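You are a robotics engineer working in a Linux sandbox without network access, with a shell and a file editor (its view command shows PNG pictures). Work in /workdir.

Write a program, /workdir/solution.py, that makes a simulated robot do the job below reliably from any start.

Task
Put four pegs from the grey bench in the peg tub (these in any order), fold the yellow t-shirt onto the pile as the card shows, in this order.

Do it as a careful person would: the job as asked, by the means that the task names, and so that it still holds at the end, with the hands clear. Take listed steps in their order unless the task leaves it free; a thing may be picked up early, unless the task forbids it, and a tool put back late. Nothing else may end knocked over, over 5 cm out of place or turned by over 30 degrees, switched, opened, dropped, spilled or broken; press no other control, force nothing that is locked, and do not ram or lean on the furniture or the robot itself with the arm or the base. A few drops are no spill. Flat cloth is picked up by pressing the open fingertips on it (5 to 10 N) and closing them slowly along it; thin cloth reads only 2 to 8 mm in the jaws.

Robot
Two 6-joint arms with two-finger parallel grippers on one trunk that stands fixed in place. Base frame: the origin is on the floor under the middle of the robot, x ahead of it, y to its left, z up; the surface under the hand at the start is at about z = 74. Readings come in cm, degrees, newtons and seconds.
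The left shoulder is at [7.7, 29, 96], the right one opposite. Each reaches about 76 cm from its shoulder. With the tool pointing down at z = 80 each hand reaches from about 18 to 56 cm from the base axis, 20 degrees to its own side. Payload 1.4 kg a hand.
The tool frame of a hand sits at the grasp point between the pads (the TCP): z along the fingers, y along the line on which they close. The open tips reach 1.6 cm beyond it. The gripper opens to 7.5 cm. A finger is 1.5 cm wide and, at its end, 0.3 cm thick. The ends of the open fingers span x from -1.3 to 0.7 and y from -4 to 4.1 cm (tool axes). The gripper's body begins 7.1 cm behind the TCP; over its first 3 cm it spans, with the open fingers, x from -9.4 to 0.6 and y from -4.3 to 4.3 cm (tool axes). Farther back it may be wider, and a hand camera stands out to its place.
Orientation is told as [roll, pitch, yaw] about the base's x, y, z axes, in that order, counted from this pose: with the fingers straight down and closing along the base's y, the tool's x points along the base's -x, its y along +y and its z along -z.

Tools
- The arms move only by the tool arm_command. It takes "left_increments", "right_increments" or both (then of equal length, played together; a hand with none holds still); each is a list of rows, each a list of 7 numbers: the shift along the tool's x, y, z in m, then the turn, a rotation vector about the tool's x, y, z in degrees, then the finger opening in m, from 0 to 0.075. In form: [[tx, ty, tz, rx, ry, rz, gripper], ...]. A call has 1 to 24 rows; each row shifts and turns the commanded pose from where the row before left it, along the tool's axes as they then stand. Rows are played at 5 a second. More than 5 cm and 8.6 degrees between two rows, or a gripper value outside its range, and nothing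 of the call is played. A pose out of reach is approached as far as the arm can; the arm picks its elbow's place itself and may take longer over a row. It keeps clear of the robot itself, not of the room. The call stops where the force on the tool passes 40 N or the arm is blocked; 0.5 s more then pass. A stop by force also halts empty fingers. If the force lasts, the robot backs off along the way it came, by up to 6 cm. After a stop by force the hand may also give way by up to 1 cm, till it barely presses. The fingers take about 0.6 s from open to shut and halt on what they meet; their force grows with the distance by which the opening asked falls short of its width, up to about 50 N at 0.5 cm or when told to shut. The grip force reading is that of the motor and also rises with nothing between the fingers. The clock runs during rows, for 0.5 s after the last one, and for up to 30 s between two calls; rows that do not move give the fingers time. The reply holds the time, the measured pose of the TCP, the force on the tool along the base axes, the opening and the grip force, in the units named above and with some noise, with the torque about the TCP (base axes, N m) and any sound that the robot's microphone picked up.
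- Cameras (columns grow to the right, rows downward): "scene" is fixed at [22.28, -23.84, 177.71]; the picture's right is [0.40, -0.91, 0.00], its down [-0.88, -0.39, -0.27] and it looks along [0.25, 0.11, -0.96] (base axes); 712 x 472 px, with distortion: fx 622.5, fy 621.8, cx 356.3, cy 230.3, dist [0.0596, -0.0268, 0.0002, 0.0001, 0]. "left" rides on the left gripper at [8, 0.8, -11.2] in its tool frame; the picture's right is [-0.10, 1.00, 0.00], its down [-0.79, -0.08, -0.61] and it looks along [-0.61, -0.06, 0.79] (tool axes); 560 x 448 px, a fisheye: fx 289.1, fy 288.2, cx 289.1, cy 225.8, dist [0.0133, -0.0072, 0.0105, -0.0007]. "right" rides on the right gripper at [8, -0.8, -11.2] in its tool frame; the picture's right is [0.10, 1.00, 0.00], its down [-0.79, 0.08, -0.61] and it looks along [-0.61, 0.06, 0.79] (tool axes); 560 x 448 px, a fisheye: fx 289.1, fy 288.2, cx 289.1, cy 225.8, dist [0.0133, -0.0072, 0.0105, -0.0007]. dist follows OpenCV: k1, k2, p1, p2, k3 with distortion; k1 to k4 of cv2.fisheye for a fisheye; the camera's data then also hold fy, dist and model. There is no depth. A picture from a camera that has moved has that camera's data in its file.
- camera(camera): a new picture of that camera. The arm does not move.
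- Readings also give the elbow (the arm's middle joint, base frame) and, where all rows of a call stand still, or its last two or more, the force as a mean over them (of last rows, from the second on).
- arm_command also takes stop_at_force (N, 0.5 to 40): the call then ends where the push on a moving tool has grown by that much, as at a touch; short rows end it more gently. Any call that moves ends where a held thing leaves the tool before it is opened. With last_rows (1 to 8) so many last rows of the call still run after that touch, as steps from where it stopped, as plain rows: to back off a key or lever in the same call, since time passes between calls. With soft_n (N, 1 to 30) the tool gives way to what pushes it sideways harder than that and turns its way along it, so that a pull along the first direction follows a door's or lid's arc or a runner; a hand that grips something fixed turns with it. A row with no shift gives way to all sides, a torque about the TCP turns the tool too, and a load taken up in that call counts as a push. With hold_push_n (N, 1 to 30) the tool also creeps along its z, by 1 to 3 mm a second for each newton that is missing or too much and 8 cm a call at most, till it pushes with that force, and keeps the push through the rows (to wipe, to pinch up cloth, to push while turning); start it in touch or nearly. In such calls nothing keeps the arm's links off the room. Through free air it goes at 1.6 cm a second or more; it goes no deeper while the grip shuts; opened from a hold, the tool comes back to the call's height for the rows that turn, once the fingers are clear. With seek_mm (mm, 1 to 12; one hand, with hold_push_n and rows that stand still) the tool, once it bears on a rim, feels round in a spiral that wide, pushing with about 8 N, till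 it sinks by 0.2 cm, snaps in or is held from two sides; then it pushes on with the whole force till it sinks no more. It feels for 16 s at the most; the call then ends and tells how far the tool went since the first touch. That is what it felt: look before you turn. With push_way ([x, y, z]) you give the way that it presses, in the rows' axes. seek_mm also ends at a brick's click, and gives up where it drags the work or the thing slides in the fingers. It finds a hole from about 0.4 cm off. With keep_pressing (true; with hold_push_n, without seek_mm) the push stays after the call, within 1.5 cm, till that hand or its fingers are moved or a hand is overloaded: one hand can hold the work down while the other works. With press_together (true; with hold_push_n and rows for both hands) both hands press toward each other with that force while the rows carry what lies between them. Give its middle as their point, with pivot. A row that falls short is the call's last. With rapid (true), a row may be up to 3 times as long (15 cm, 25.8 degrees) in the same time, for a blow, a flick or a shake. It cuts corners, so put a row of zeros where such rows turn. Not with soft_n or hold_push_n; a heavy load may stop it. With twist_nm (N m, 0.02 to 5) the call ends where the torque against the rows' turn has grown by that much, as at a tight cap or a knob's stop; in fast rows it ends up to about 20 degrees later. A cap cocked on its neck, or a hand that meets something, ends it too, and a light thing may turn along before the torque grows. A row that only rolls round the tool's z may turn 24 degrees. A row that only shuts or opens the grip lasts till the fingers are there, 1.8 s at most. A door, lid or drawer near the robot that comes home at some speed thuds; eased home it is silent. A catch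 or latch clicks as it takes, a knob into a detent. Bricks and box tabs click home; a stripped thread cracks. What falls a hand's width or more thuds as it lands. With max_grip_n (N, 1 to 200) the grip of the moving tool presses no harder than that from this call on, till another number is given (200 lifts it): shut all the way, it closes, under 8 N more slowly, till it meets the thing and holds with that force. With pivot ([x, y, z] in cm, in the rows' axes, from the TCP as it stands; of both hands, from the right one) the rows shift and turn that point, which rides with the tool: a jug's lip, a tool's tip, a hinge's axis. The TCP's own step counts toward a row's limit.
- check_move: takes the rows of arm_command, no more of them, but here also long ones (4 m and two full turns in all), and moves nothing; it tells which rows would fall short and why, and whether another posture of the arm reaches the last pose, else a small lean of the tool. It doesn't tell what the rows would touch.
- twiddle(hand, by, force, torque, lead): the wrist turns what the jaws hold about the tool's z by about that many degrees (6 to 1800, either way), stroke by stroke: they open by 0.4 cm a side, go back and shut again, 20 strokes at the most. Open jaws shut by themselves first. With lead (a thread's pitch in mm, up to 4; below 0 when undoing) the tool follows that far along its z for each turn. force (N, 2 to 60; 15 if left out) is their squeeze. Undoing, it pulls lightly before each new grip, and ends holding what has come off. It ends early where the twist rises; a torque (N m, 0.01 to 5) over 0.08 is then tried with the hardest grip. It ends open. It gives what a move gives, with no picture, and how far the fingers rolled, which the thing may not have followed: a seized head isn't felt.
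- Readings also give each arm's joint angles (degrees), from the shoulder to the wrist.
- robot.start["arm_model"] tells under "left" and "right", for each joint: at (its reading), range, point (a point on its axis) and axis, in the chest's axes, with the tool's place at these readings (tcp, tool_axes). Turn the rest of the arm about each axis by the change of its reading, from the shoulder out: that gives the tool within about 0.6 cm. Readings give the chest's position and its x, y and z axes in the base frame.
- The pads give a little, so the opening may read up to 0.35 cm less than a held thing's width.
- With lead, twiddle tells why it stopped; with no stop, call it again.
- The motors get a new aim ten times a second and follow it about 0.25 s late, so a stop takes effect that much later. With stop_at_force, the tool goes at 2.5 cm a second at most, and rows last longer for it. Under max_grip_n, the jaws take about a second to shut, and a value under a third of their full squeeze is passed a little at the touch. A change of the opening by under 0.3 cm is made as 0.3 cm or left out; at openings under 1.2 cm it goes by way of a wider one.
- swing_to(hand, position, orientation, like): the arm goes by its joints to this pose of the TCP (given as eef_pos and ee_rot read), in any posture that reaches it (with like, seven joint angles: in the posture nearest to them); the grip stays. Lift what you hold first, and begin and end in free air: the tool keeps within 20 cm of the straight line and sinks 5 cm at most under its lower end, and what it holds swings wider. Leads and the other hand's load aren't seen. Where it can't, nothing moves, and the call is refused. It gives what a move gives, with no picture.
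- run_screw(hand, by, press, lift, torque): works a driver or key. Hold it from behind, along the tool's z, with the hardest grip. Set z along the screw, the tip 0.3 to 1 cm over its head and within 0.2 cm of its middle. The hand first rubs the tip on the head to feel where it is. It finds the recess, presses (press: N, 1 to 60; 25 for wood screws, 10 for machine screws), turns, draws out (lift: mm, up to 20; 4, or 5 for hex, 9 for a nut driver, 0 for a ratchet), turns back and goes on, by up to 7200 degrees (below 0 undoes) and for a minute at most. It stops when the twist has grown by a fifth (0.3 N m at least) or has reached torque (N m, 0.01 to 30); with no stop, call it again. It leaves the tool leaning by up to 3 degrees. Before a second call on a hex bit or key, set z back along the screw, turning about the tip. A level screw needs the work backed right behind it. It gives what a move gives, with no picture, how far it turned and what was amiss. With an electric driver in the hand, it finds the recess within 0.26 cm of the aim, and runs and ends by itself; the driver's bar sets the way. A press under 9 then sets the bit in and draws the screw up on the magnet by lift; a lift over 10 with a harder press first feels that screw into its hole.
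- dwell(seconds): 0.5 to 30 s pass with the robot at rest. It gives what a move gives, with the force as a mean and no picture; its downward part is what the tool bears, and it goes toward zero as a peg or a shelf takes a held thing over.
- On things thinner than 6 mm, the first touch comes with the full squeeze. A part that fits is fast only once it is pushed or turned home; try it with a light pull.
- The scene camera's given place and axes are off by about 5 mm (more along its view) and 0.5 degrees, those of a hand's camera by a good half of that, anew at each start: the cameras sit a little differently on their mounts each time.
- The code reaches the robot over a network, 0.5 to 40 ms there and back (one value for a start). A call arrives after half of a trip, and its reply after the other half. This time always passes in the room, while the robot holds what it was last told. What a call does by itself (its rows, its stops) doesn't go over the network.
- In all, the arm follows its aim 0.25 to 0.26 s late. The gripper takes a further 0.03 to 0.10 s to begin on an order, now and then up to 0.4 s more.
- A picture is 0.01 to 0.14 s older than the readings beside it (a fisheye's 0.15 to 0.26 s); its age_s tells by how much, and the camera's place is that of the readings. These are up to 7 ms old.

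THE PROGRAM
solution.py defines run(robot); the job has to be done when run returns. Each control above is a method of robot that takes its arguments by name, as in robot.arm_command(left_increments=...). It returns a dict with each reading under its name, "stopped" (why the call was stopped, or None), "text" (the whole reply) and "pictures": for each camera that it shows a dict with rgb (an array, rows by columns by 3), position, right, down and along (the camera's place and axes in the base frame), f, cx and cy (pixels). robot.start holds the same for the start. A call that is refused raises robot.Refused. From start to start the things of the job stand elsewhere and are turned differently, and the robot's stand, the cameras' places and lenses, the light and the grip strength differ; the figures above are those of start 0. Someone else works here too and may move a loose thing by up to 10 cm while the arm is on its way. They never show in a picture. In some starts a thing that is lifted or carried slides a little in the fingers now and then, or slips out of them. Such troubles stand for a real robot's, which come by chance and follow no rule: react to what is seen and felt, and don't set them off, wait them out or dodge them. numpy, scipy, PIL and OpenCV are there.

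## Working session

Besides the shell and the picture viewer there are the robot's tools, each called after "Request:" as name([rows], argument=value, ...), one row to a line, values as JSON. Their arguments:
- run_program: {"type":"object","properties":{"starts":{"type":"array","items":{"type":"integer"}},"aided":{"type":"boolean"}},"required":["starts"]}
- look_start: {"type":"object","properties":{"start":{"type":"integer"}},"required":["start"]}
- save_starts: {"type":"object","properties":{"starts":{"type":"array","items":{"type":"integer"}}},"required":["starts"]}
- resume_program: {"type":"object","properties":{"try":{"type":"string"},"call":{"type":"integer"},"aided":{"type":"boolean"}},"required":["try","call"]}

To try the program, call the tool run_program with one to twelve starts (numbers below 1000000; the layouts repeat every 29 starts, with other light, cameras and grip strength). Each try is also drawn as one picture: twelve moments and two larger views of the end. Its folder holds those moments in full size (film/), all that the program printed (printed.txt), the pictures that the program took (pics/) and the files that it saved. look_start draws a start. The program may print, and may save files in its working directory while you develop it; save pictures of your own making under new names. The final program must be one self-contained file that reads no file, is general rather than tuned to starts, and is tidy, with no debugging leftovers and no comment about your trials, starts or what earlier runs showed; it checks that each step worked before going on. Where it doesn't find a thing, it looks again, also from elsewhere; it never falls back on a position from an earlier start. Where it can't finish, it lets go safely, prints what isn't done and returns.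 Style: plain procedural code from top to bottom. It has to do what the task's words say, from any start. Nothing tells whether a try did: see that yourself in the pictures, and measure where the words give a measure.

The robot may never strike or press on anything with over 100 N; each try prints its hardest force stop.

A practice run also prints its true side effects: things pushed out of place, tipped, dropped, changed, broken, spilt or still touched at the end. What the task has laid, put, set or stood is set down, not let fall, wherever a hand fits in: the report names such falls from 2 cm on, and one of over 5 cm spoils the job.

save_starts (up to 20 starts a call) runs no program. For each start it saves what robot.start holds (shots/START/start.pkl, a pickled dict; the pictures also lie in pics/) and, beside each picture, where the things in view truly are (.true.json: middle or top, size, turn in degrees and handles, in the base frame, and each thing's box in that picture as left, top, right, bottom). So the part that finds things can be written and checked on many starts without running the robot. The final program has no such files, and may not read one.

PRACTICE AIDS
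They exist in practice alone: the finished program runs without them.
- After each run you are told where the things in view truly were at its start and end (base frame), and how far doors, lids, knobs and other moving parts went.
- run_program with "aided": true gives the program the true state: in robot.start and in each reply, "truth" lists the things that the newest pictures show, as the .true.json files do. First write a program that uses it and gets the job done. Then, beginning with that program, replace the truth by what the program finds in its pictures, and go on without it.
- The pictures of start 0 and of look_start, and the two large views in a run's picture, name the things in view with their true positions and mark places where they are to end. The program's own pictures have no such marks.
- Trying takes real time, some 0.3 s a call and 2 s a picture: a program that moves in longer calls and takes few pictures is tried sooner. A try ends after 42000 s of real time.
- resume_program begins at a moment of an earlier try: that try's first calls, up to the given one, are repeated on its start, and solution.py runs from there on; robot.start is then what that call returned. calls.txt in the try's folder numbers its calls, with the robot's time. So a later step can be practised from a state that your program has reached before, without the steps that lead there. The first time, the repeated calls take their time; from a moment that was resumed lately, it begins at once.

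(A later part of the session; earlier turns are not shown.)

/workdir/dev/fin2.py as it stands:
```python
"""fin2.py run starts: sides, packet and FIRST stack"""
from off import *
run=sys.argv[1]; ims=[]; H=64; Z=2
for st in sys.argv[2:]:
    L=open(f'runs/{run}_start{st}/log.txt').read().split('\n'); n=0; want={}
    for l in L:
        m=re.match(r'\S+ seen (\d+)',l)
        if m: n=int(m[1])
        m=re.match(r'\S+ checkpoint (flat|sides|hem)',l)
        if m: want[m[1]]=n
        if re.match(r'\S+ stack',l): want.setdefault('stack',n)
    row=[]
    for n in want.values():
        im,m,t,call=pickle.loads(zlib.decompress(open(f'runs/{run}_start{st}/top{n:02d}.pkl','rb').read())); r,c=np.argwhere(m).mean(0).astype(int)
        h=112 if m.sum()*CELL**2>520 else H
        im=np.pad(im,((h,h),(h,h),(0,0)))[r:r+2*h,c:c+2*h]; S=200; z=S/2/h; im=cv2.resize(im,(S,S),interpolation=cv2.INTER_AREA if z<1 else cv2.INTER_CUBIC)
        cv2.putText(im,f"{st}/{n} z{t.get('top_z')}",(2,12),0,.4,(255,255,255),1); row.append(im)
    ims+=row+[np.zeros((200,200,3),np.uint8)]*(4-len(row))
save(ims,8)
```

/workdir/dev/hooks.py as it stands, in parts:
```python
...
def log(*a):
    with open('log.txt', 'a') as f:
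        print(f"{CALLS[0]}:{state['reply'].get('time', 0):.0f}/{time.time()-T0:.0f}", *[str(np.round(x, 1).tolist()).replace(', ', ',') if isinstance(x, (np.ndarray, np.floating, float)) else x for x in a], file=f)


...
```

```bash
cd /workdir && cat dev/cl.py | head -30; python3 dev/stk.py 043 203 205 213 215 225 227 | grep -v "pile now\|slid\|dragged\|laid" | cut -c1-175; python3 dev/fin2.py 043 203 205 213 215 225 227
```

```text
"""compact cloth log: cl.py run starts"""
import sys,re
for st in sys.argv[2:]:
    t=open(f'/workdir/runs/{sys.argv[1]}_start{st}/log.txt').read().split('checkpoint pegs')[-1]; out=f'== {st}'
    for l in t.split('\n'):
        m=re.match(r'(\d+):\d+/(\d+) (.*)',l)
        if not m:
            if 'Error' in l or 'Trouble:' in l: out+=' '+l[-70:]
            continue
        s=m[3]
        if s.startswith('seen'): out+=f'\n{s.split()[1]}@{m[1]}/{m[2]} a{s.split()[3]}'
        elif not re.match('press|span|creep|STOP|lay two 40 |hem 0|Traceback|pile|carry',s): out+=' | '+re.sub(r'(\.\d)\d+',r'\1',s)[:75]
    print(out)
== 203
    489:763/3324 dock [46.0,-33.5] 20.0 75.2 5.5 40
  stack g[45.7, -35.1] 13 blue[  5.4 -18.7] -19 c[-1.7  0.4] N[11.2  0.6]z77.4 top81.3 [11.  -9.2] [9.1 9.5] [-12.1   7.6] [-10.9  -9. ]
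    539:850/3983 off [-0.5,-0.2] 6.8 True
    542:858/4012 pushed right [27.4,48.5,96.5,40.4,111.4,-75.6] 279.0 [48.8,-44.5,9.0] [-0.0,-0.2,-0.0]
  stack g[47.6, -45.3] 4 blue[ 7.8 -8.3] -7 c[-1.6  0. ] N[11.3  0.7]z78.3 top82.9 [11.5 -8.9] [8.9 9.6] [-12.3   6.9] [-10.7  -9.6]
    553:876/4051 pushed right [12.4,50.6,92.1,39.9,111.9,-83.1] 276.0 [50.5,-56.6,6.0] [-0.0,-0.2,0.0]
  stack g[48.5, -57.3] 1 blue[ 8.  -0.5] -4 c[-1.6  0. ] N[11.3  0.6]z78.3 top82.9 [11.5 -8.9] [9.  9.5] [-12.3   6.9] [-10.7  -9.5]
    564:895/4083 pushed right [-4.0,52.8,87.5,36.8,111.8,-97.6] 267.5 [50.4,-67.7,-2.5] [-0.0,-0.2,0.3]
  stack g[48.4, -68.5] -7 blue[ 7.9 -0.8] -3 c[-1.6  0. ] N[11.3  0.7]z78.3 top82.9 [9.  9.6] [-12.2   7. ] [-10.7  -9.6] [11.5 -8.9]
    575:912/4127 pushed right [-60.8,43.1,108.0,-0.9,53.2,-46.2] -11.5 [64.1,-70.0,-11.5] [-0.2,-0.3,0.3]
== 205
    701:1116/5415 dock [45.8,-31.2] 15.0 56.6 4.2 40
  stack g[47.5, -34.7] 14 blue[ 0.1 -0.3] -3 c[-0.8 -0.7] N[ 9.7 -0.6]z78.3 top82.2 [10.2 -9.9] [9.7 6.7] [-9.6  9.5] [-10.2  -9.1]
    742:1193/5861 off [-0.5,-0.7] -5.0 True
    745:1201/5901 pushed right [30.0,49.5,94.3,41.4,111.4,-75.7] 272.7 [49.5,-46.6,2.7] [0.3,-0.0,0.4]
  stack g[49.4, -48.7] -1 blue[0.3 0.3] 2 c[-0.9 -0.9] N[ 9.8 -0.7]z78.3 top82.2 [10.2  5.9] [-9.7  9.4] [-10.3  -9.3] [ 10.2 -10. ]
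    756:1220/5947 pushed right [9.4,54.7,83.8,44.6,111.8,-81.7] 264.7 [49.1,-60.7,-5.3] [0.4,-0.1,0.5]
  stack g[49.1, -63.1] -8 blue[0.3 0.3] 3 c[-0.8 -0.9] N[10.  -0.5]z78.3 top82.1 [9.6 6.7] [-9.7  9.2] [-10.2  -9.4] [10.4 -9.9]
== 213
    828:1383/6295 dock [41.8,-32.5] 5.0 65.5 4.5 40
  stack g[43.2, -32.9] 6 blue[ 1.3 -5.2] -9 c[-0.8 -0. ] N[11.4  0. ]z78.8 top81.9 [11.4 -7.7] [9.6 9.2] [-10.4   8.8] [-10.2  -8.9]
    865:1453/6636 off [0.2,-0.3] 0.0 True
    868:1461/6664 pushed right [32.2,48.0,97.7,43.9,109.9,-63.7] 283.1 [44.7,-43.5,13.1] [-0.2,0.2,-0.2]
  stack g[44.8, -43.5] 11 blue[ 1.4 -0.3] -2 c[-0.6 -0.1] N[11.6 -0.1]z78.7 top81.9 [11.4 -7.8] [9.7 9.1] [-10.3   8.7] [-10.2  -9. ]
    879:1480/6707 pushed right [16.6,40.7,112.3,28.4,112.0,-86.2] 271.1 [45.9,-55.2,1.1] [0.3,0.2,0.3]
  stack g[46.5, -55.4] -1 blue[ 1.2 -0.1] 1 c[-0.7 -0.1] N[11.6 -0.2]z78.7 top81.9 [11.4 -7.9] [9.7 9.1] [-10.4   8.7] [-10.2  -9. ]
    890:1497/6739 pushed right [-57.0,27.1,140.5,-16.3,52.3,-48.2] -7.9 [52.1,-55.5,-7.9] [0.0,0.2,-0.1]
  stack g[53.0, -55.6] -8 blue[ 0.5 -0.7] 2 c[-0.6 -0.2] N[11.7 -0.1]z78.6 top81.9 [9.8 9.3] [-10.4   8.6] [-10.   -9.1] [11.6 -7.8]
== 215
    506:796/3111 dock [48.8,-31.5] 20.0 52.5 3.9 40
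  stack g[47.6, -32.1] 16 blue[  1.9 -10.4] -8 c[-1.   0.6] N[10.4  0.8]z79.1 top82.2 [ 9.2 -9.7] [9.2 7.8] [-11.1   8.7] [-9.8 -7.3]
    545:867/3733 off [-0.9,-0.0] 6.7 True
    548:876/3785 pushed right [31.7,48.6,96.3,40.1,111.4,-76.5] 296.2 [53.8,-44.1,26.2] [-0.1,-0.0,0.0]
  stack g[53.1, -44.9] 22 blue[ 0.3 -1. ] -8 c[-1.1 -0.1] N[10.2  0.1]z79.6 top82.2 [ 9.5 -9.9] [9.3 7.5] [-11.1   8.3] [-10.1  -8. ]
    559:895/3843 pushed right [11.6,46.8,100.0,27.8,111.4,-104.6] 274.2 [57.9,-57.6,4.2] [0.0,-0.0,0.4]
  stack g[57.8, -58.9] 1 blue[-0.1 -0.3] -3 c[-1.3 -0.5] N[10.  0.]z79.6 top82.2 [  9.5 -10. ] [8.8 7.3] [-11.6   7.6] [-10.2  -8.5]
== 225
    782:1283/5926 dock [44.0,-30.2] 5.0 69.2 5.4 40
    792:1306/5945 STOP stopped in row 4 (right hand): the force on the tool passed its limit at 40 N (the readings are from after the stop); the commanded pose is now the mea
  stack g[43.0, -37.3] 4 blue[ 0.1 -0.7] -3 c[-0.5 -0.4] N[12.  -0.9]z77.9 top81.8 [10.4 -9.3] [11.9  7. ] [-10.3   8.9] [-10.6  -9.5]
    827:1361/6319 off [0.1,-0.2] -1.6 False
    830:1370/6351 pushed right [24.6,47.8,98.1,42.0,110.6,-68.6] 260.6 [42.0,-51.4,-9.4] [0.1,0.2,-0.1]
  stack g[42.5, -51.2] -12 blue[-0.1 -1. ] -1 c[-0.4 -0.3] N[12.  -0.7]z77.8 top81.8 [11.9  7.2] [-10.4   8.8] [-10.5  -9.6] [10.5 -9.2]
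    841:1386/6389 STOP stopped in row 5 (right hand): the force on the tool passed its limit at 41 N (the readings are from after the stop); the commanded pose is now the mea
    841:1386/6389 pushed right [2.9,46.4,98.8,49.1,134.2,110.0] 293.6 [43.6,-64.9,23.6] [0.0,0.0,0.0]
  stack g[42.2, -53.2] -8 blue[-0.  -0.4] -1 c[-0.5 -0.4] N[12.  -0.9]z77.8 top81.7 [11.9  7. ] [-10.2   9. ] [-10.5  -9.6] [10.6 -9.4]
    854:1403/6440 pushed right [-0.6,43.2,104.7,41.0,135.3,102.6] 293.1 [43.3,-66.2,23.1] [0.2,0.1,0.2]
  stack g[44.2, -66.4] 22 blue[0.1 0.4] -2 c[-0.5 -0.4] N[12.  -0.9]z77.8 top81.7 [10.6 -9.3] [11.9  7.1] [-10.2   9.1] [-10.5  -9.7]
== 227
    516:826/3194 dock [46.0,-33.2] 20.0 53.7 4.9 40
  stack g[47.4, -33.6] 8 blue[ 0.2 -0.3] -2 c[-0.5  0.1] N[11.   1.4]z78.3 top81.7 [  9.2 -10.7] [10.7  8.1] [-9.1 10.1] [-10.3  -8.4]
    557:898/3785 off [-0.1,-0.2] -8.9 True
    560:907/3833 pushed right [29.1,54.0,85.4,47.9,110.8,-70.3] 266.8 [47.9,-46.6,-3.2] [0.0,0.1,0.5]
  stack g[48.4, -48.0] -4 blue[-0.   0.5] 2 c[-0.5 -0.1] N[11.  1.]z78.3 top81.8 [10.8  7.7] [-8.9 10.1] [-10.5  -8.4] [  9. -11.]
    571:924/3880 pushed right [8.7,54.5,84.2,45.7,111.6,-78.3] 267.8 [48.1,-50.1,-2.2] [0.1,0.1,0.3]
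  stack g[48.1, -51.7] -6 blue[-0.   0.3] 2 c[-0.6 -0.2] N[11.   1.1]z78.3 top81.8 [10.7  7.8] [-9. 10.] [-10.5  -8.5] [  9.1 -10.9]
    582:941/3940 pushed right [-45.0,23.4,152.5,-33.6,61.4,-31.8] -17.2 [54.8,-52.1,-17.2] [0.4,-0.3,0.3]
  stack g[55.7, -53.5] -17 blue[-0.7  0.3] 1 c[-0.4 -0.1] N[11.1  1. ]z78.3 top81.8 [10.9  7.6] [-8.8 10.2] [-10.4  -8.3] [  9.1 -11. ]
```

View /workdir/tmp/s.png

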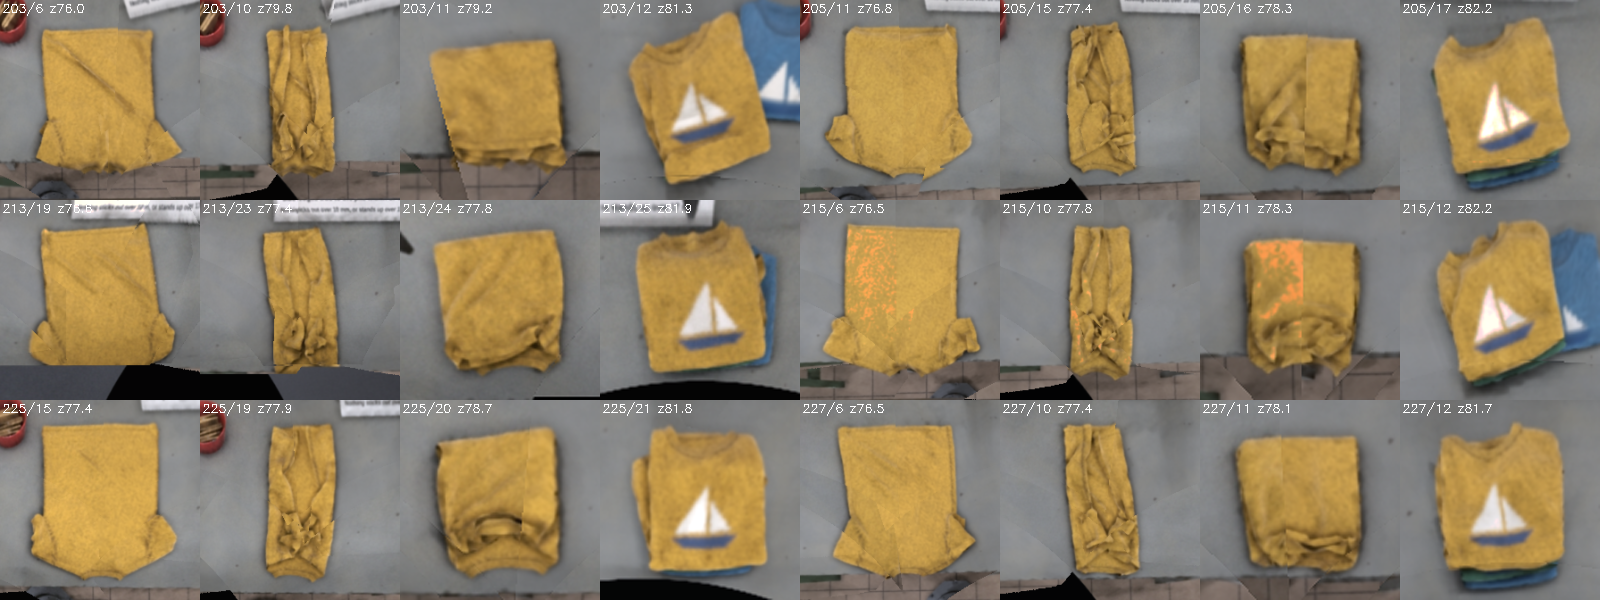

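```bash
cd /workdir && for s in 203 205 213 215 225 227; do echo == $s; sed -n '/ dock /,/checkpoint docked/p' runs/043_start$s/log.txt | grep "press\|dragged\|slid" | python3 -c "
import sys,re
p=''
for l in sys.stdin:
    w=l.split(' ',1)[1].strip()
    if w.startswith('press'): p=w
    elif w.startswith('dragged'): print(' ',p,'|',w,end=' ')
    else:
        T=eval('['+w[5:].replace(') (','),(')+']'); print('shear',[round(b-a,1) for a,b in zip(T[0][1][:2],T[1][1][:2])] if len(T)>1 and T[1][0]=='blue' else '?')
"; done;  for s in 179 181 183 184 192 202; do echo == $s; sed -n '/ dock /,/checkpoint docked/p' runs/036_start$s/log.txt | grep "press\|dragged\|slid" | python3 -c "
import sys,re
p=''
for l in sys.stdin:
    w=l.split(' ',1)[1].strip()
    if w.startswith('press'): p=w
    elif w.startswith('dragged'): print(' ',p,'|',w,end=' ')
    else:
        T=eval('['+w[5:].replace(') (','),(')+']'); print('shear',[round(b-a,1) for a,b in zip(T[0][1][:2],T[1][1][:2])] if len(T)>1 and T[1][0]=='blue' else '?')
"; done; cat dev/tops.py
```

```text
== 203
  press [0.1,-0.4,1.0,1.0,2.6] | dragged right [63.2,-69.8] [-6.9,14.4] 20.0 [1.1,-1.2,0.7] shear [2.3, -8.6]
  press [-0.4,0.0,0.7,1.0,6.4] | dragged right [59.7,-59.2] [-7.5,14.1] 20.0 [0.3,-0.7,0.2] shear [7.6, -16.3]
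  press [-0.1,-0.2,0.7,1.0,6.3] | dragged right [53.7,-46.8] [-8.0,13.9] 11.9 [0.4,-1.8,0.3] shear [9.5, -17.0]
== 205
  press [0.1,-0.2,0.8,1.0,8.9] | dragged right [49.3,-61.6] [-1.9,15.9] 20.0 [2.1,-1.7,1.0] shear [0.1, -0.7]
  press [0.3,-0.2,0.8,1.0,12.3] | dragged right [49.4,-47.0] [-3.6,15.6] 9.9 [1.5,-1.5,0.9] shear [0.2, -0.3]
== 213
  press [0.0,0.1,0.8,1.0,11.1] | dragged right [51.7,-55.8] [-6.3,14.7] 20.0 [2.6,-1.9,0.8] shear [1.7, -4.9]
  press [0.0,0.2,0.7,0.9,14.1] | dragged right [47.7,-42.5] [-6.9,11.5] -2.1 [2.7,-2.0,0.8] shear [1.8, -5.0]
== 215
  press [0.1,-0.1,0.7,1.0,3.1] | dragged right [57.8,-56.6] [-5.4,15.0] 20.0 [1.0,-1.0,0.7] shear [2.6, -7.2]
  press [0.1,-0.0,0.8,1.0,11.7] | dragged right [54.5,-42.9] [-6.6,13.0] 1.9 [1.7,-2.6,0.9] shear [4.6, -9.6]
== 225
  press [0.0,-0.1,0.7,1.0,14.7] | dragged right [41.5,-66.7] [1.1,16.0] -20.0 [-0.6,-2.1,0.8] shear [0.2, -0.2]
  press [0.1,-0.0,0.3,0.6,3.3] | dragged right [42.5,-52.3] [1.1,16.0] -14.0 [-0.3,-0.4,0.2] shear [0.2, -0.7]
== 227
  press [0.0,-0.3,0.7,1.0,7.4] | dragged right [55.1,-51.2] [-7.2,14.3] 20.0 [1.8,-1.2,0.7] shear [-0.3, -1.5]
  press [0.0,-0.2,0.6,0.9,10.6] | dragged right [49.5,-37.7] [-4.6,5.8] 20.0 [2.3,-0.7,0.6] shear [0.3, -0.4]
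== 179
  press [-0.0,-0.2,0.8,1.0,13.5] | dragged right [47.8,-59.8] [-1.9,15.9] [1.6,-2.0,1.0] shear [0.2, -0.6]
  press [0.2,-0.2,0.8,0.9,10.5] | dragged right [47.6,-45.3] [-3.3,15.6] [0.6,-1.9,0.9] shear [0.2, -0.5]
== 181
  press [-0.1,-0.1,0.2,0.6,6.5] | dragged right [33.8,-40.7] [9.3,13.0] [-0.7,-0.2,0.1] shear [-0.4, -1.1]
  press [0.3,0.2,0.3,0.6,10.1] | dragged right [42.2,-28.3] [4.9,5.9] [-0.9,-0.7,0.5] shear [-0.5, -1.1]
== 183
  press [0.1,-0.2,0.9,1.0,10.8] | dragged right [41.8,-59.7] [1.9,15.9] [0.2,-1.8,1.0] shear [-0.2, -1.2]
  press [0.2,-0.1,0.6,0.8,9.5] | dragged right [44.1,-45.4] [1.4,15.9] [-0.6,-1.5,0.8] shear [-0.2, -1.3]
  press [0.1,-0.1,0.6,0.7,8.0] | dragged right [44.5,-31.2] [1.9,8.7] [-0.9,-1.6,0.8] shear [-0.4, -4.8]
== 184
  press [0.0,-0.2,0.7,1.0,9.0] | dragged right [52.1,-55.9] [-5.8,14.9] [1.8,-1.4,0.8] shear [0.2, -0.6]
  press [0.0,0.0,0.5,0.6,6.8] | dragged right [48.2,-42.3] [-6.3,11.9] [1.6,-1.2,0.6] shear [1.3, -3.2]
== 192
  press [0.5,-0.2,0.7,1.0,8.0] | dragged right [51.8,-54.8] [-2.9,15.7] [1.4,-1.3,0.8] shear [0.2, -0.3]
  press [0.6,-0.1,0.7,1.0,11.9] | dragged right [50.5,-40.7] [-4.0,13.6] [0.8,-1.7,0.9] shear [0.2, -0.3]
== 202
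"""tops.py run starts... : contact sheet of kept top views"""
from off import *
run=sys.argv[1]; rows=[]; N=int(os.environ.get('N',10)); S=float(os.environ.get('S',.5)); F=int(os.environ.get('F',0))
for st in sys.argv[2:]:
    ims=[]
    for f in sorted(glob.glob(f'runs/{run}_start{st}/top*.pkl'))[F:F+N]:
        im,m,t,call=pickle.loads(zlib.decompress(open(f,'rb').read())); im=im.copy()
        im[abs(depth(m))<.2]=(0,255,255)
        if t.get('own_corners'):
            for c,p in zip('ABbaN',t['own_corners']+[t['neck']]): cv2.putText(im,c,tuple((px(p)+(-7,7)).tolist()),0,.75,(255,0,0),2)
        im=im[80:350,150:450].copy(); cv2.putText(im,f'{st}/{f[-6:-4]}:{call}',(2,22),0,.8,(255,255,255),2); ims.append(cv2.resize(im,None,fx=S,fy=S,interpolation=cv2.INTER_AREA))
    rows+=ims+[np.zeros((int(round(270*S)),int(300*S),3),np.uint8)]*(N-len(ims))
save(rows,N)
```

```bash
cd /workdir && cat > dev/seq.py <<'E'
"""seq.py run starts: one token per lay"""
import sys,re
for st in sys.argv[2:]:
    t=open(f'/workdir/runs/{sys.argv[1]}_start{st}/log.txt').read().split('checkpoint pegs')[-1]; out=f'== {st}'
    for l in t.split('\n'):
        m=re.match(r'(\d+):\d+/(\d+) (\S+) ?(.*)',l)
        if not m: continue
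        k,s=m[3],m[4]; w=s.split()
        if k=='seen': out+=f' | {w[0]}:a{w[2]}'; T=m[2]
        elif k=='strip': out+=' S'+w[0][0]
        elif k=='pair': out+=' P'
        elif k=='known': out+=' K'+''.join(c for c in s[:12] if c.isdigit())
        elif k=='taut': out+=f' t{float(w[0]):.0f}'+('H' if w[1]=='True' else '')
        elif k=='shut': out+=' ('+','.join(x.lstrip('0') for x in w)+')'
        elif k=='face': out+=' up' if w[1]=='True' else ' dn'
        elif k=='trouble': out+=' !'+s[:28]
        elif k=='checkpoint': out+=' #'+s
        elif k=='neat': out+=' neat'+s
        elif k=='STOP': out+=' STOP'
    print(out,'T',T)
E
python3 dev/seq.py 043 204 210 212 218 220 224 205 213 225; N=12 S=.44 python3 dev/tops.py 043 204 210 212 218 220 224
```

```text
== 204 | 1:a305 Sr (.2) | 2:a406 Sr (.4) | 3:a507 P (.4,.6) t43 | 4:a598 P (.2,.5) t39 | 5:a452 P (.2,.6) t42 | 6:a261 Sr (.5) | 7:a498 Sr (.3) | 8:a535 P (.3,.5) t41 | 9:a475 P (.7,.2) t34 | 10:a716 P (.8,.2) t42 | 11:a499 P (.5,.2) t31 | 12:a901 Sl (.3) | 13:a457 Sr (.3) | 14:a492 P (.3,.4) t46 | 15:a883 P (.6,.3) t46 | 16:a892 dn (.3,.2) t26H | 17:a1199 Sr (.3) | 18:a460 P (.4,.4) t50 | 19:a754 P (.4,.5) t43 | 20:a889 dn (.4,.2) t29H | 21:a1191 K23 (.5,.7) t40 | 22:a1095 dn STOP !stopped in row 10 (left hand STOP !letting go stopped in row 1  | 23:a1094 Sl (.4) | 24:a443 Sr (.5) | 25:a664 P (.5,.7) T 8300
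== 210 | 1:a311 Sl (.2) | 2:a490 Sl (.4) | 3:a653 P (.3,.4) t50 | 4:a915 P (.4,.3) t45 | 5:a947 dn (.4,.1) (.4,.4) t28H !the hands cannot take the cl Sr | 6:a515 P (.3,.2) t48 STOP | 7:a760 P (.4,.5) t38 | 8:a501 P (.2,.6) t39 | 9:a402 P (.4,.7) t32 | 10:a299 Sl (.3) | 11:a558 Sr (.5) | 12:a486 Sl (.3) | 13:a501 P (.6,.5) t45 | 14:a639 P (.5,.6) t33 | 15:a494 P (.4,.4) t45 | 16:a300 Sl (.3) | 17:a525 P (.3,.3) t48 | 18:a889 P (.3,.4) t44 | 19:a929 dn (.5,.2) t29H !the hands cannot take the cl Sl | 20:a575 P (.6,.4) t46 | 21:a537 P (.5,.5) t32 | 22:a515 P (.4,.4) t44 STOP | 23:a442 Sl (.4) T 8282
== 212 | 1:a305 Sr (.2) | 2:a448 Sr (.7) Sr (.2) | 3:a553 P (.4,.4) t48 | 4:a552 P (.2,.7) t36 | 5:a717 dn P (.4,.8) t45 | 6:a485 P (.3,.7) t39 | 7:a463 Sl (.2) | 8:a610 Sr (.5) | 9:a468 P (.2,.6) t43 | 10:a694 P (.3,.4) t40 | 11:a513 P (.2,.8) t40 | 12:a437 P (.3,.4) t44 | 13:a258 Sr (.0) (.3) | 14:a596 P (.4,.4) t45 | 15:a986 P (.3,.4) t47 | 16:a649 P (.3,.5) t42 | 17:a743 dn (.6,.6) t29H | 18:a1328 Sr (.3) | 19:a563 P (.6,.3) t46 | 20:a734 P (.3,.7) t44 | 21:a947 dn (.4,.5) t27H | 22:a1295 #flat (.3) | 23:a1143 (.4) | 24:a997 (.3) T 8372
== 218 | 1:a309 Sr (.2) | 2:a477 Sr (.7) Sr (.5) | 3:a508 P (.3,.6) t47 | 4:a462 P (.3,.5) t44 | 5:a1049 dn (.3,.3) t30H | 6:a1217 #flat (.3) | 7:a1101 (.4) | 8:a985 (.2) | 9:a831 (.3) | 10:a703 #sides (.3,.3) | 11:a316 #hem neat[19.7,19.2] 0.5 83.9 | 12:a315 Sr (.4) | 13:a351 Sr (.7) Sl (.0) (.4) | 14:a346 Sl (.3) | 15:a446 P (.4,.6) t41 | 16:a762 P (.4,.5) t38 | 17:a716 P (.4,.7) STOP !stopped in row 2 (right hand Sl | 18:a567 P (.4,.5) t42 | 19:a509 P (.6,.3) t33 | 20:a854 dn P (.3,.3) t50 | 21:a730 P (.4,.3) t47 | 22:a943 dn (.2,.3) t31H | 23:a1278 Sr (.3) | 24:a556 P (.4,.4) t49 | 25:a801 P (.3,.4) t43 T 8142
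== 220 | 1:a311 Sr (.2) | 2:a442 Sr (.8) Sr (.3) | 3:a576 P (.4,.6) t42 | 4:a695 P (.2,.7) t37 | 5:a618 P (.2,.4) t41 | 6:a401 P (.3,.6) t33 | 7:a304 Sl (.2) | 8:a506 Sl (.3) | 9:a589 P (.6,.4) t39 | 10:a759 dn P (.3,.2) t42 | 11:a608 dn (.3,.2) t27H | 12:a879 P (.1,.2) t43 | 13:a687 P (.6,.6) t35 | 14:a640 P (.3,.6) t42 | 15:a803 P (.3,.3) t30H | 16:a1128 K23 (.2,.3) t48 | 17:a904 P (.3,.3) t32H | 18:a1244 Sr (.0) (.3) | 19:a554 P (.4,.3) t50 | 20:a849 P (.4,.4) t44 | 21:a915 dn (.2,.5) t29H | 22:a1192 Sr (.3) | 23:a501 P (.5,.6) t48 T 8074
== 224 | 1:a304 Sr (.3) | 2:a425 Sr (.4) | 3:a499 P (.3,.3) t47 | 4:a919 P (.4,.2) t48 | 5:a983 P (.3,.5) t48 | 6:a568 P (.3,.5) t42 | 7:a638 P (.3,.2) t31H | 8:a1174 K23 (.5,.5) t31 | 9:a959 dn (.2,.4) t31H | 10:a1326 #flat (.3) | 11:a1142 (.3) | 12:a981 (.3) | 13:a774 (.3) | 14:a642 #sides (.2,.2) STOP | 15:a358 #hem neat[22.7,22.3] 1.0 71.0 | 16:a345 Sr (.6) | 17:a444 Sr (.3) | 18:a426 P (.3,.7) t47 | 19:a967 P (.3,.3) t44 | 20:a890 dn (.3,.4) t31H | 21:a1308 #flat (.3) | 22:a1143 (.6) | 23:a995 (.3) | 24:a805 (.4) | 25:a678 #sides (.3,.0) (.3,.2) STOP !a move fell short STOP !letting go a move fell short STOP !letting go a move fell short STOP !letting go a move fell short STOP !letting go a move fell short | 26:a385 Sr (.6) | 27:a496 Sr (.4) | 28:a561 Sr (.6) | 29:a570 P (.7,.2) t49 | 30:a924 P (.4,.3) t42 | 31:a900 P (.4,.5) T 8354
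== 205 | 1:a306 Sr (.2) | 2:a493 Sr (.7) Sr (.3) | 3:a486 P (.4,.4) t38 | 4:a616 P (.7,.4) t32 | 5:a710 P (.4,.6) t48 | 6:a914 dn (.0,.3) (.5,.3) t29H | 7:a1369 Sr (.2) | 8:a512 P (.6,.6) t50 | 9:a707 P (.4,.6) t42 | 10:a912 dn (.2,.2) t29H | 11:a1285 #flat (.0) (.3) | 12:a1120 (.4) | 13:a1001 (.2) | 14:a850 (.3) | 15:a672 #sides (.2,.2) | 16:a361 #hem neat[21.2,18.8] 0.4 90.8 #docked (.5,.5) | 17:a359 neat[20.7,19.1] 0.8 90.7 #pile | 18:a360 | 19:a357 T 5960
== 213 | 1:a306 Sr (.2) | 2:a509 Sr (.3) | 3:a662 P (.3,.4) t49 | 4:a959 P (.4,.3) t44 | 5:a980 dn (.5,.3) t30H | 6:a1231 #flat (.3) | 7:a1087 (.2) | 8:a929 (.2) | 9:a818 (.2) STOP | 10:a745 #sides (.2,.3) | 11:a433 #hem neat[22.0,21.8] 0.4 90.1 | 12:a450 Sl (.6) | 13:a452 Sl (.5) | 14:a472 P (.6,.5) t49 | 15:a801 P (.4,.6) t44 | 16:a888 dn (.3,.2) t30H | 17:a1157 K23 (.4,.8) t36 | 18:a982 dn (.3,.4) t30H | 19:a1239 #flat (.4) | 20:a1120 (.5) | 21:a942 (.2) | 22:a809 (.3) | 23:a672 #sides (.2,.3) | 24:a387 #hem neat[21.7,19.8] 0.4 90.2 #docked (.6,.6) | 25:a392 neat[22.0,19.9] 0.6 89.5 #pile | 26:a390 | 27:a390 | 28:a352 T 6754
== 225 | 1:a315 Sr (.2) | 2:a452 Sr (.4) | 3:a530 P (.4,.8) t45 | 4:a825 P (.3,.6) t37 | 5:a909 dn (.4,.5) t31H | 6:a1330 #flat (.3) | 7:a1177 (.2) STOP STOP !a move fell short | 8:a1011 Sr (.4) | 9:a610 Sr (.4) | 10:a528 P (.6,.5) t44 | 11:a684 P (.7,.3) t35 | 12:a1229 dn K21 (.3,.2) t51 | 13:a737 P (.8,.3) t46 | 14:a941 dn (.6,.6) t32H | 15:a1365 #flat (.2) | 16:a1196 (.3) | 17:a1058 (.2) | 18:a885 (.3) | 19:a729 #sides (.3,.2) | 20:a382 #hem neat[22.3,19.0] 0.4 90.0 STOP #docked (.6,.6) | 21:a402 neat[22.0,20.8] 0.4 88.2 #pile | 22:a398 STOP !stopped in row 5 (right hand | 23:a402 | 24:a436 T 6459
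```

View /workdir/tmp/s.png

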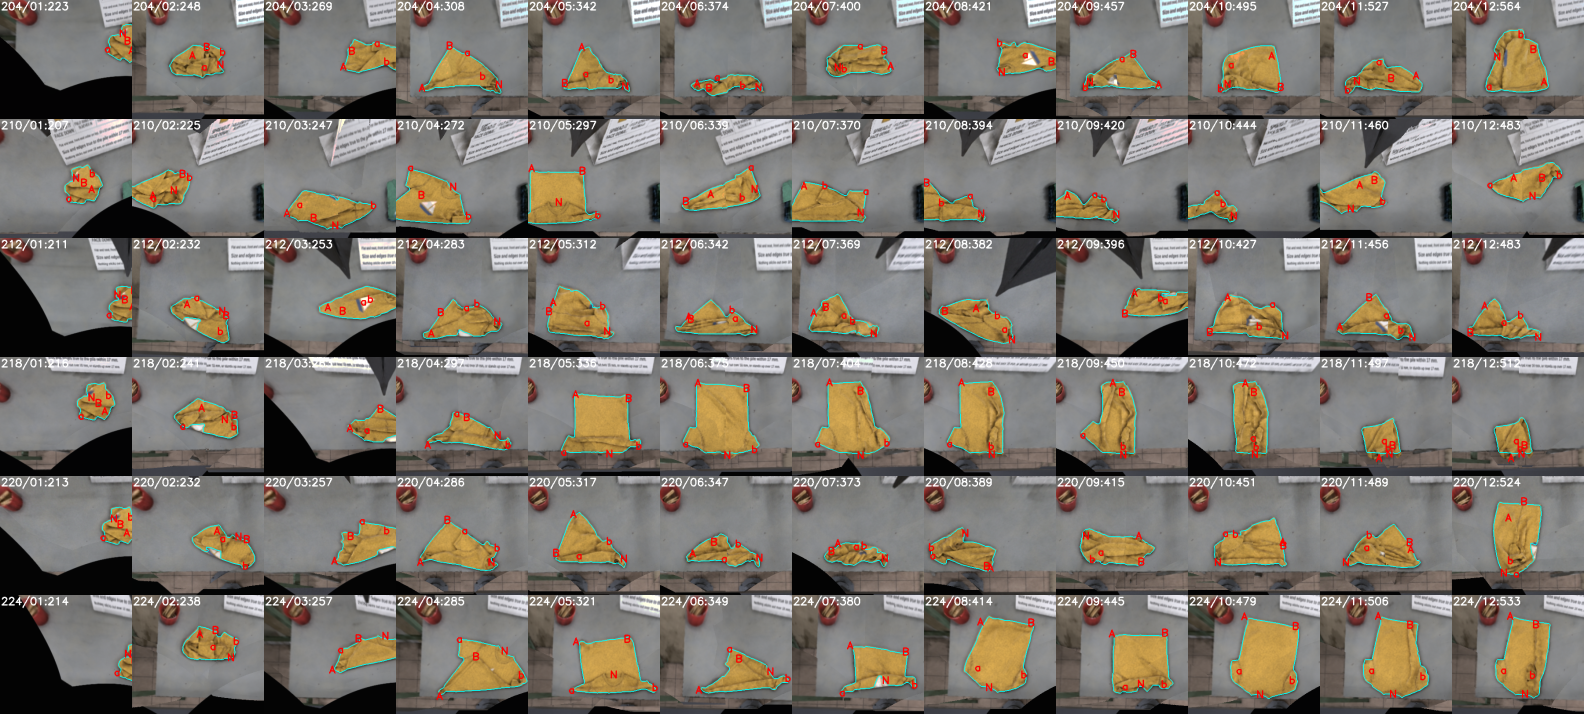

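```bash
cd /workdir && F=12 N=13 S=.41 python3 dev/tops.py 043 204 210 212 218 220 224 205 213 225; for s in 204 212 218 220 205 224 213; do echo "$s $(grep -h ' flat \[' runs/043_start$s/log.txt | cut -d' ' -f3- | sed 's/\.0//g; s/\[\[/[/; s/\]\]/]/; s/\],\[/ /g' | tr '\n' '|' | cut -c1-330)"; done
```

```text
204 [] 0|[26,14 2,13 32,16.3] 0|
212 [] 0|[] 0|
218 [] 0|[] 0|
220 [22,10 24,10 26,10 34,10 22,12 24,12] 0|[2,13 32,16.3 34,-10 26,-12 28,-12 30,-12] 395|[30,-14 32,-14 34,-14 2,-13 32,-16.3] 201|[6,14 6,-14] 0|
205 [] 0|[] 0|
224 [6,-14 8,-14 2,-13] 0|[] 0|[] 0|
213 [38.5,0 39,6 38.5,-0] 0|[6,14 2,13 34,-14] 0|[38.5,0 39,6 38.5,-0] 0|Traceback (most recent call last):
  File "/workdir/dev/tops.py", line 13, in <module>
    save(rows,N)
    ~~~~^^^^^^^^
  File "/workdir/dev/off.py", line 21, in save
    im=util.grid(ims,n)
  File "/workdir/dev/util.py", line 31, in grid
    return np.vstack([np.hstack(ims[i:i+n]) for i in range(0,len(ims),n)])
           ~~~~~~~~~^^^^^^^^^^^^^^^^^^^^^^^^^^^^^^^^^^^^^^^^^^^^^^^^^^^^^^
    return _nx.concatenate(arrs, 0, dtype=dtype, casting=casting)
           ~~~~~~~~~~~~~~~^^^^^^^^^^^^^^^^^^^^^^^^^^^^^^^^^^^^^^^
ValueError: all the input array dimensions except for the concatenation axis must match exactly, but along dimension 1, the array at index 0 has size 1599 and the array at index 1 has size 1597
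```

View /workdir/tmp/s.png

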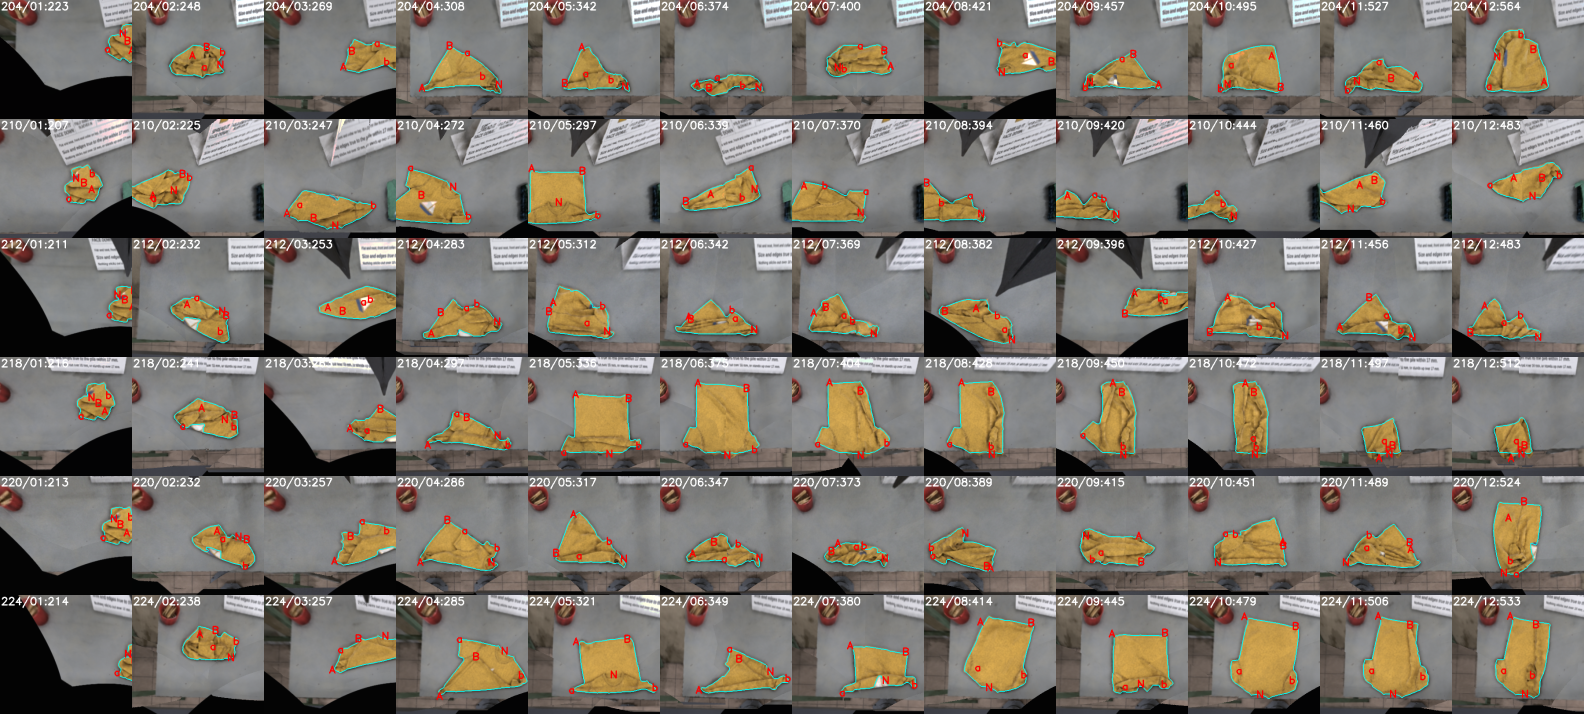

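```bash
cd /workdir && sed -i 's/int(300\*S)/int(round(300*S))/' dev/tops.py && F=13 N=12 S=.44 python3 dev/tops.py 043 204 210 212 218 220 224
```

```text
(no output)
```

View /workdir/tmp/s.png

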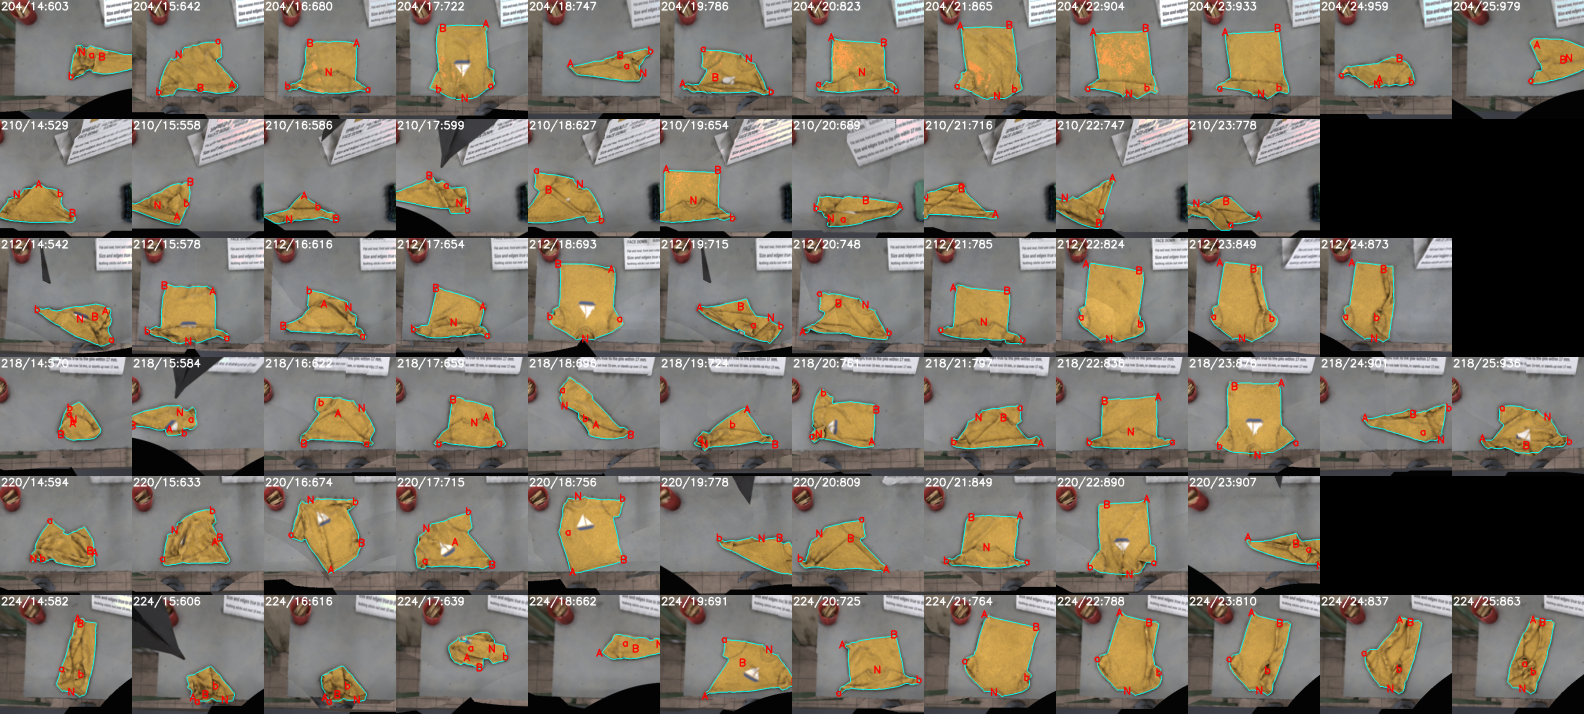

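```bash
cd /workdir && grep -h "spread at" runs/043_start{210,224,204,218,213,225}/log.txt; grep -m1 -B6 " carry " runs/043_start210/log.txt | cut -c1-1500; echo ---; grep -h -B3 "STOP" runs/043_start224/log.txt | grep -v "press\|shut" | cut -c1-330 | head -24; echo ---;  grep -h -B4 -A2 "STOP" runs/043_start225/log.txt | grep -v "press" | cut -c1-400 | head -9; echo ---; grep -h -B4 -A2 "STOP" runs/043_start204/log.txt | cut -c1-520 | head -12; grep -h "STOP" runs/043_start{218,213,210}/log.txt | cut -c1-400
```

```text
188:257/362 spread at [59.2,18.8] 165.0 15.199999809265137
198:280/416 spread at [64.2,-9.2] 172.5 7.900000095367432
200:269/403 spread at [65.5,-1.2] 180.0 6.300000190734863
194:263/461 spread at [66.2,-0.5] 180.0 6.900000095367432
194:264/410 spread at [56.0,-1.2] 180.0 10.199999809265137
192:265/403 spread at [66.2,0.5] 180.0 2.5
310:473/2056 shut 0.4 0.4
311:477/2145 span 21.4 -0.1
312:478/2161 span 24.4 0.1
313:479/2176 span 27.4 0.9
314:480/2190 span 30.4 2.2
314:480/2190 taut 27.7 True
315:480/2201 carry [9.3,9.4,11.3,13.1,14.1,15.4,-99.0] [[22.3,43.0,117.0,23.8,-25.5,84.6,82.9,80.8,36.9],[28.7,41.3,110.2,18.6,-9.4,85.4,83.2,87.2,36.1],[35.2,39.5,103.4,13.2,11.4,79.1,83.5,89.5,33.4],[41.6,37.8,96.6,8.9,29.7,70.2,80.1,90.0,29.6],[48.0,36.1,89.9,5.7,46.7,57.5,75.7,90.0,25.4],[54.5,34.4,83.1,3.2,67.1,34.3,75.5,89.9,21.0],[60.9,32.6,76.3,1.3,76.6,30.6,57.8,89.6,16.4]] [[15.1,16.3,117.0,72.0,23.7,41.8,75.6,85.7,82.5],[21.6,14.5,110.2,64.5,31.1,40.8,81.2,87.2,76.3],[28.0,12.8,103.4,57.2,40.0,39.5,82.6,88.3,70.6],[34.4,11.1,96.6,50.3,51.9,32.9,83.2,89.0,65.0],[40.9,9.4,89.9,44.0,59.9,33.5,74.6,89.1,59.5],[47.3,7.6,83.1,38.3,63.6,42.7,55.8,88.7,54.1],[53.7,5.9,76.3,nan,nan,nan,nan,nan,nan]]
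---
596:892/4843 STOP None ["left hand out of reach, approached as far as the arm can: row 1 (row 1: the arm can't take that pose from this posture; short by 0.0 cm and 3.0 degrees)"] [-32.1,34.8,117.1,23.9,137.9,84.3] [40.9,20.7,132.5,18.5,67.4,-69.1]
--
881:1324/6992 STOP None ['left hand out of reach, approached as far as the arm can: row 2 (row 2: the arm would meet the other arm; short by 1.6 cm and 0.0 degrees)'] [60.0,-0.0,92.0,76.0,90.0,0.0]
881:1324/6992 trouble a move fell short
883:1326/6993 STOP None ['left hand out of reach, approached as far as the arm can: row 1 (row 1: the arm would meet the other arm; short by 3.0 cm and 0.0 degrees)'] [-38.2,14.6,101.5,51.0,117.1,63.8]
883:1326/6993 trouble letting go a move fell short
885:1327/6994 STOP None ['left hand out of reach, approached as far as the arm can: row 1 (row 1: the arm would meet the other arm; short by 2.9 cm and 0.0 degrees)'] [-38.1,14.7,101.3,51.3,117.3,64.0]
885:1327/6994 trouble letting go a move fell short
887:1329/6996 STOP None ['left hand out of reach, approached as far as the arm can: row 1 (row 1: the arm would meet the other arm; short by 3.1 cm and 0.0 degrees)'] [-38.1,14.7,101.3,51.2,117.2,63.8]
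887:1329/6996 trouble letting go a move fell short
889:1331/6997 STOP None ['left hand out of reach, approached as far as the arm can: row 1 (row 1: the arm would meet the other arm; short by 3.0 cm and 0.0 degrees)'] [-38.2,14.6,101.5,51.2,117.3,63.8]
---
387:598/2583 flap right 1 30.5 20.0 8.7 18.8 45 12.7
390:602/2587 shifts [0.0,1.0,0.0]
393:606/2621 shut 0.2
396:610/2695 STOP None ["right hand out of reach, approached as far as the arm can: row 3 (row 3: the arm would meet the robot's body; short by 0.6 cm and 1.0 degrees)"] [65.3,68.2,50.4,80.0,135.5,60.6]
397:611/2697 STOP None ["right hand out of reach, approached as far as the arm can: row 1 (row 1: the arm would meet the robot's body; short by 2.4 cm and 2.0 degrees)"] [65.5,59.6,54.7,80.9,136.3,61.3]
397:611/2697 trouble a move fell short
402:616/2700 anchor left False [0.1,0.1,0.0]
--
786:1300/5939 dragged right [41.5,-66.7] [1.1,16.0] -20.0 [-0.6,-2.1,0.8]
---
880:1438/7755 lay two 40.3 [29.5,1.0] 0.0 36.0 -10.8
904:1483/7875 seen 22 area 1095 0.8 77.4
904:1483/7875 hem 2.700000047683716
904:1483/7875 face up False 184.2 True
906:1488/7879 STOP stopped in row 10 (left hand): the force on the tool passed its limit at 40 N (the readings are from after the stop); the commanded pose is now the measured one [] [19.4,67.9,29.2,57.6,96.1,13.9]
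906:1488/7879 trouble stopped in row 10 (left hand): the force on the tool passed its limit at 40 N (the readings are from after the stop); the commanded pose is now the measured one
907:1489/7879 STOP stopped in row 1 (left hand): the force on the tool passed its limit at 40 N (the readings are from after the stop); the commanded pose is now the measured one [] [-17.8,72.6,22.3,68.6,82.7,-20.0]
907:1489/7879 trouble letting go stopped in row 1 (left hand): the force on the tool passed its limit at 40 N (the readings are from after the stop); the commanded pose is now the measured one
912:1494/7882 anchor left False [0.0,-0.1,0.1]
672:1085/5913 STOP stopped in row 2 (right hand): the held thing left the tool; the commanded pose is now the measured one [] [-30.4,-19.1,68.2,83.8,99.9,-34.7] [26.2,-28.1,79.4,73.7,77.1,32.9]
412:633/2741 STOP None ["right hand out of reach, approached as far as the arm can: row 8 (row 8: the arm would meet the robot's body; short by 1.2 cm and 3.0 degrees)"] [35.2,37.2,135.8,-21.1,52.5,54.1]
357:562/2810 STOP None ["right hand out of reach, approached as far as the arm can: row 1 (row 1: the arm can't take that pose from this posture; short by 0.0 cm and 3.0 degrees)"] [31.3,34.5,119.5,42.0,91.3,31.5] [42.5,47.0,97.6,50.5,76.6,40.7]
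765:1261/8255 STOP None ["right hand out of reach, approached as far as the arm can: row 1 (row 1: the arm can't take that pose from this posture; short by 0.0 cm and 3.0 degrees)"] [28.1,33.4,121.7,40.8,91.3,28.3] [44.3,48.8,93.9,51.9,76.2,42.5]
```

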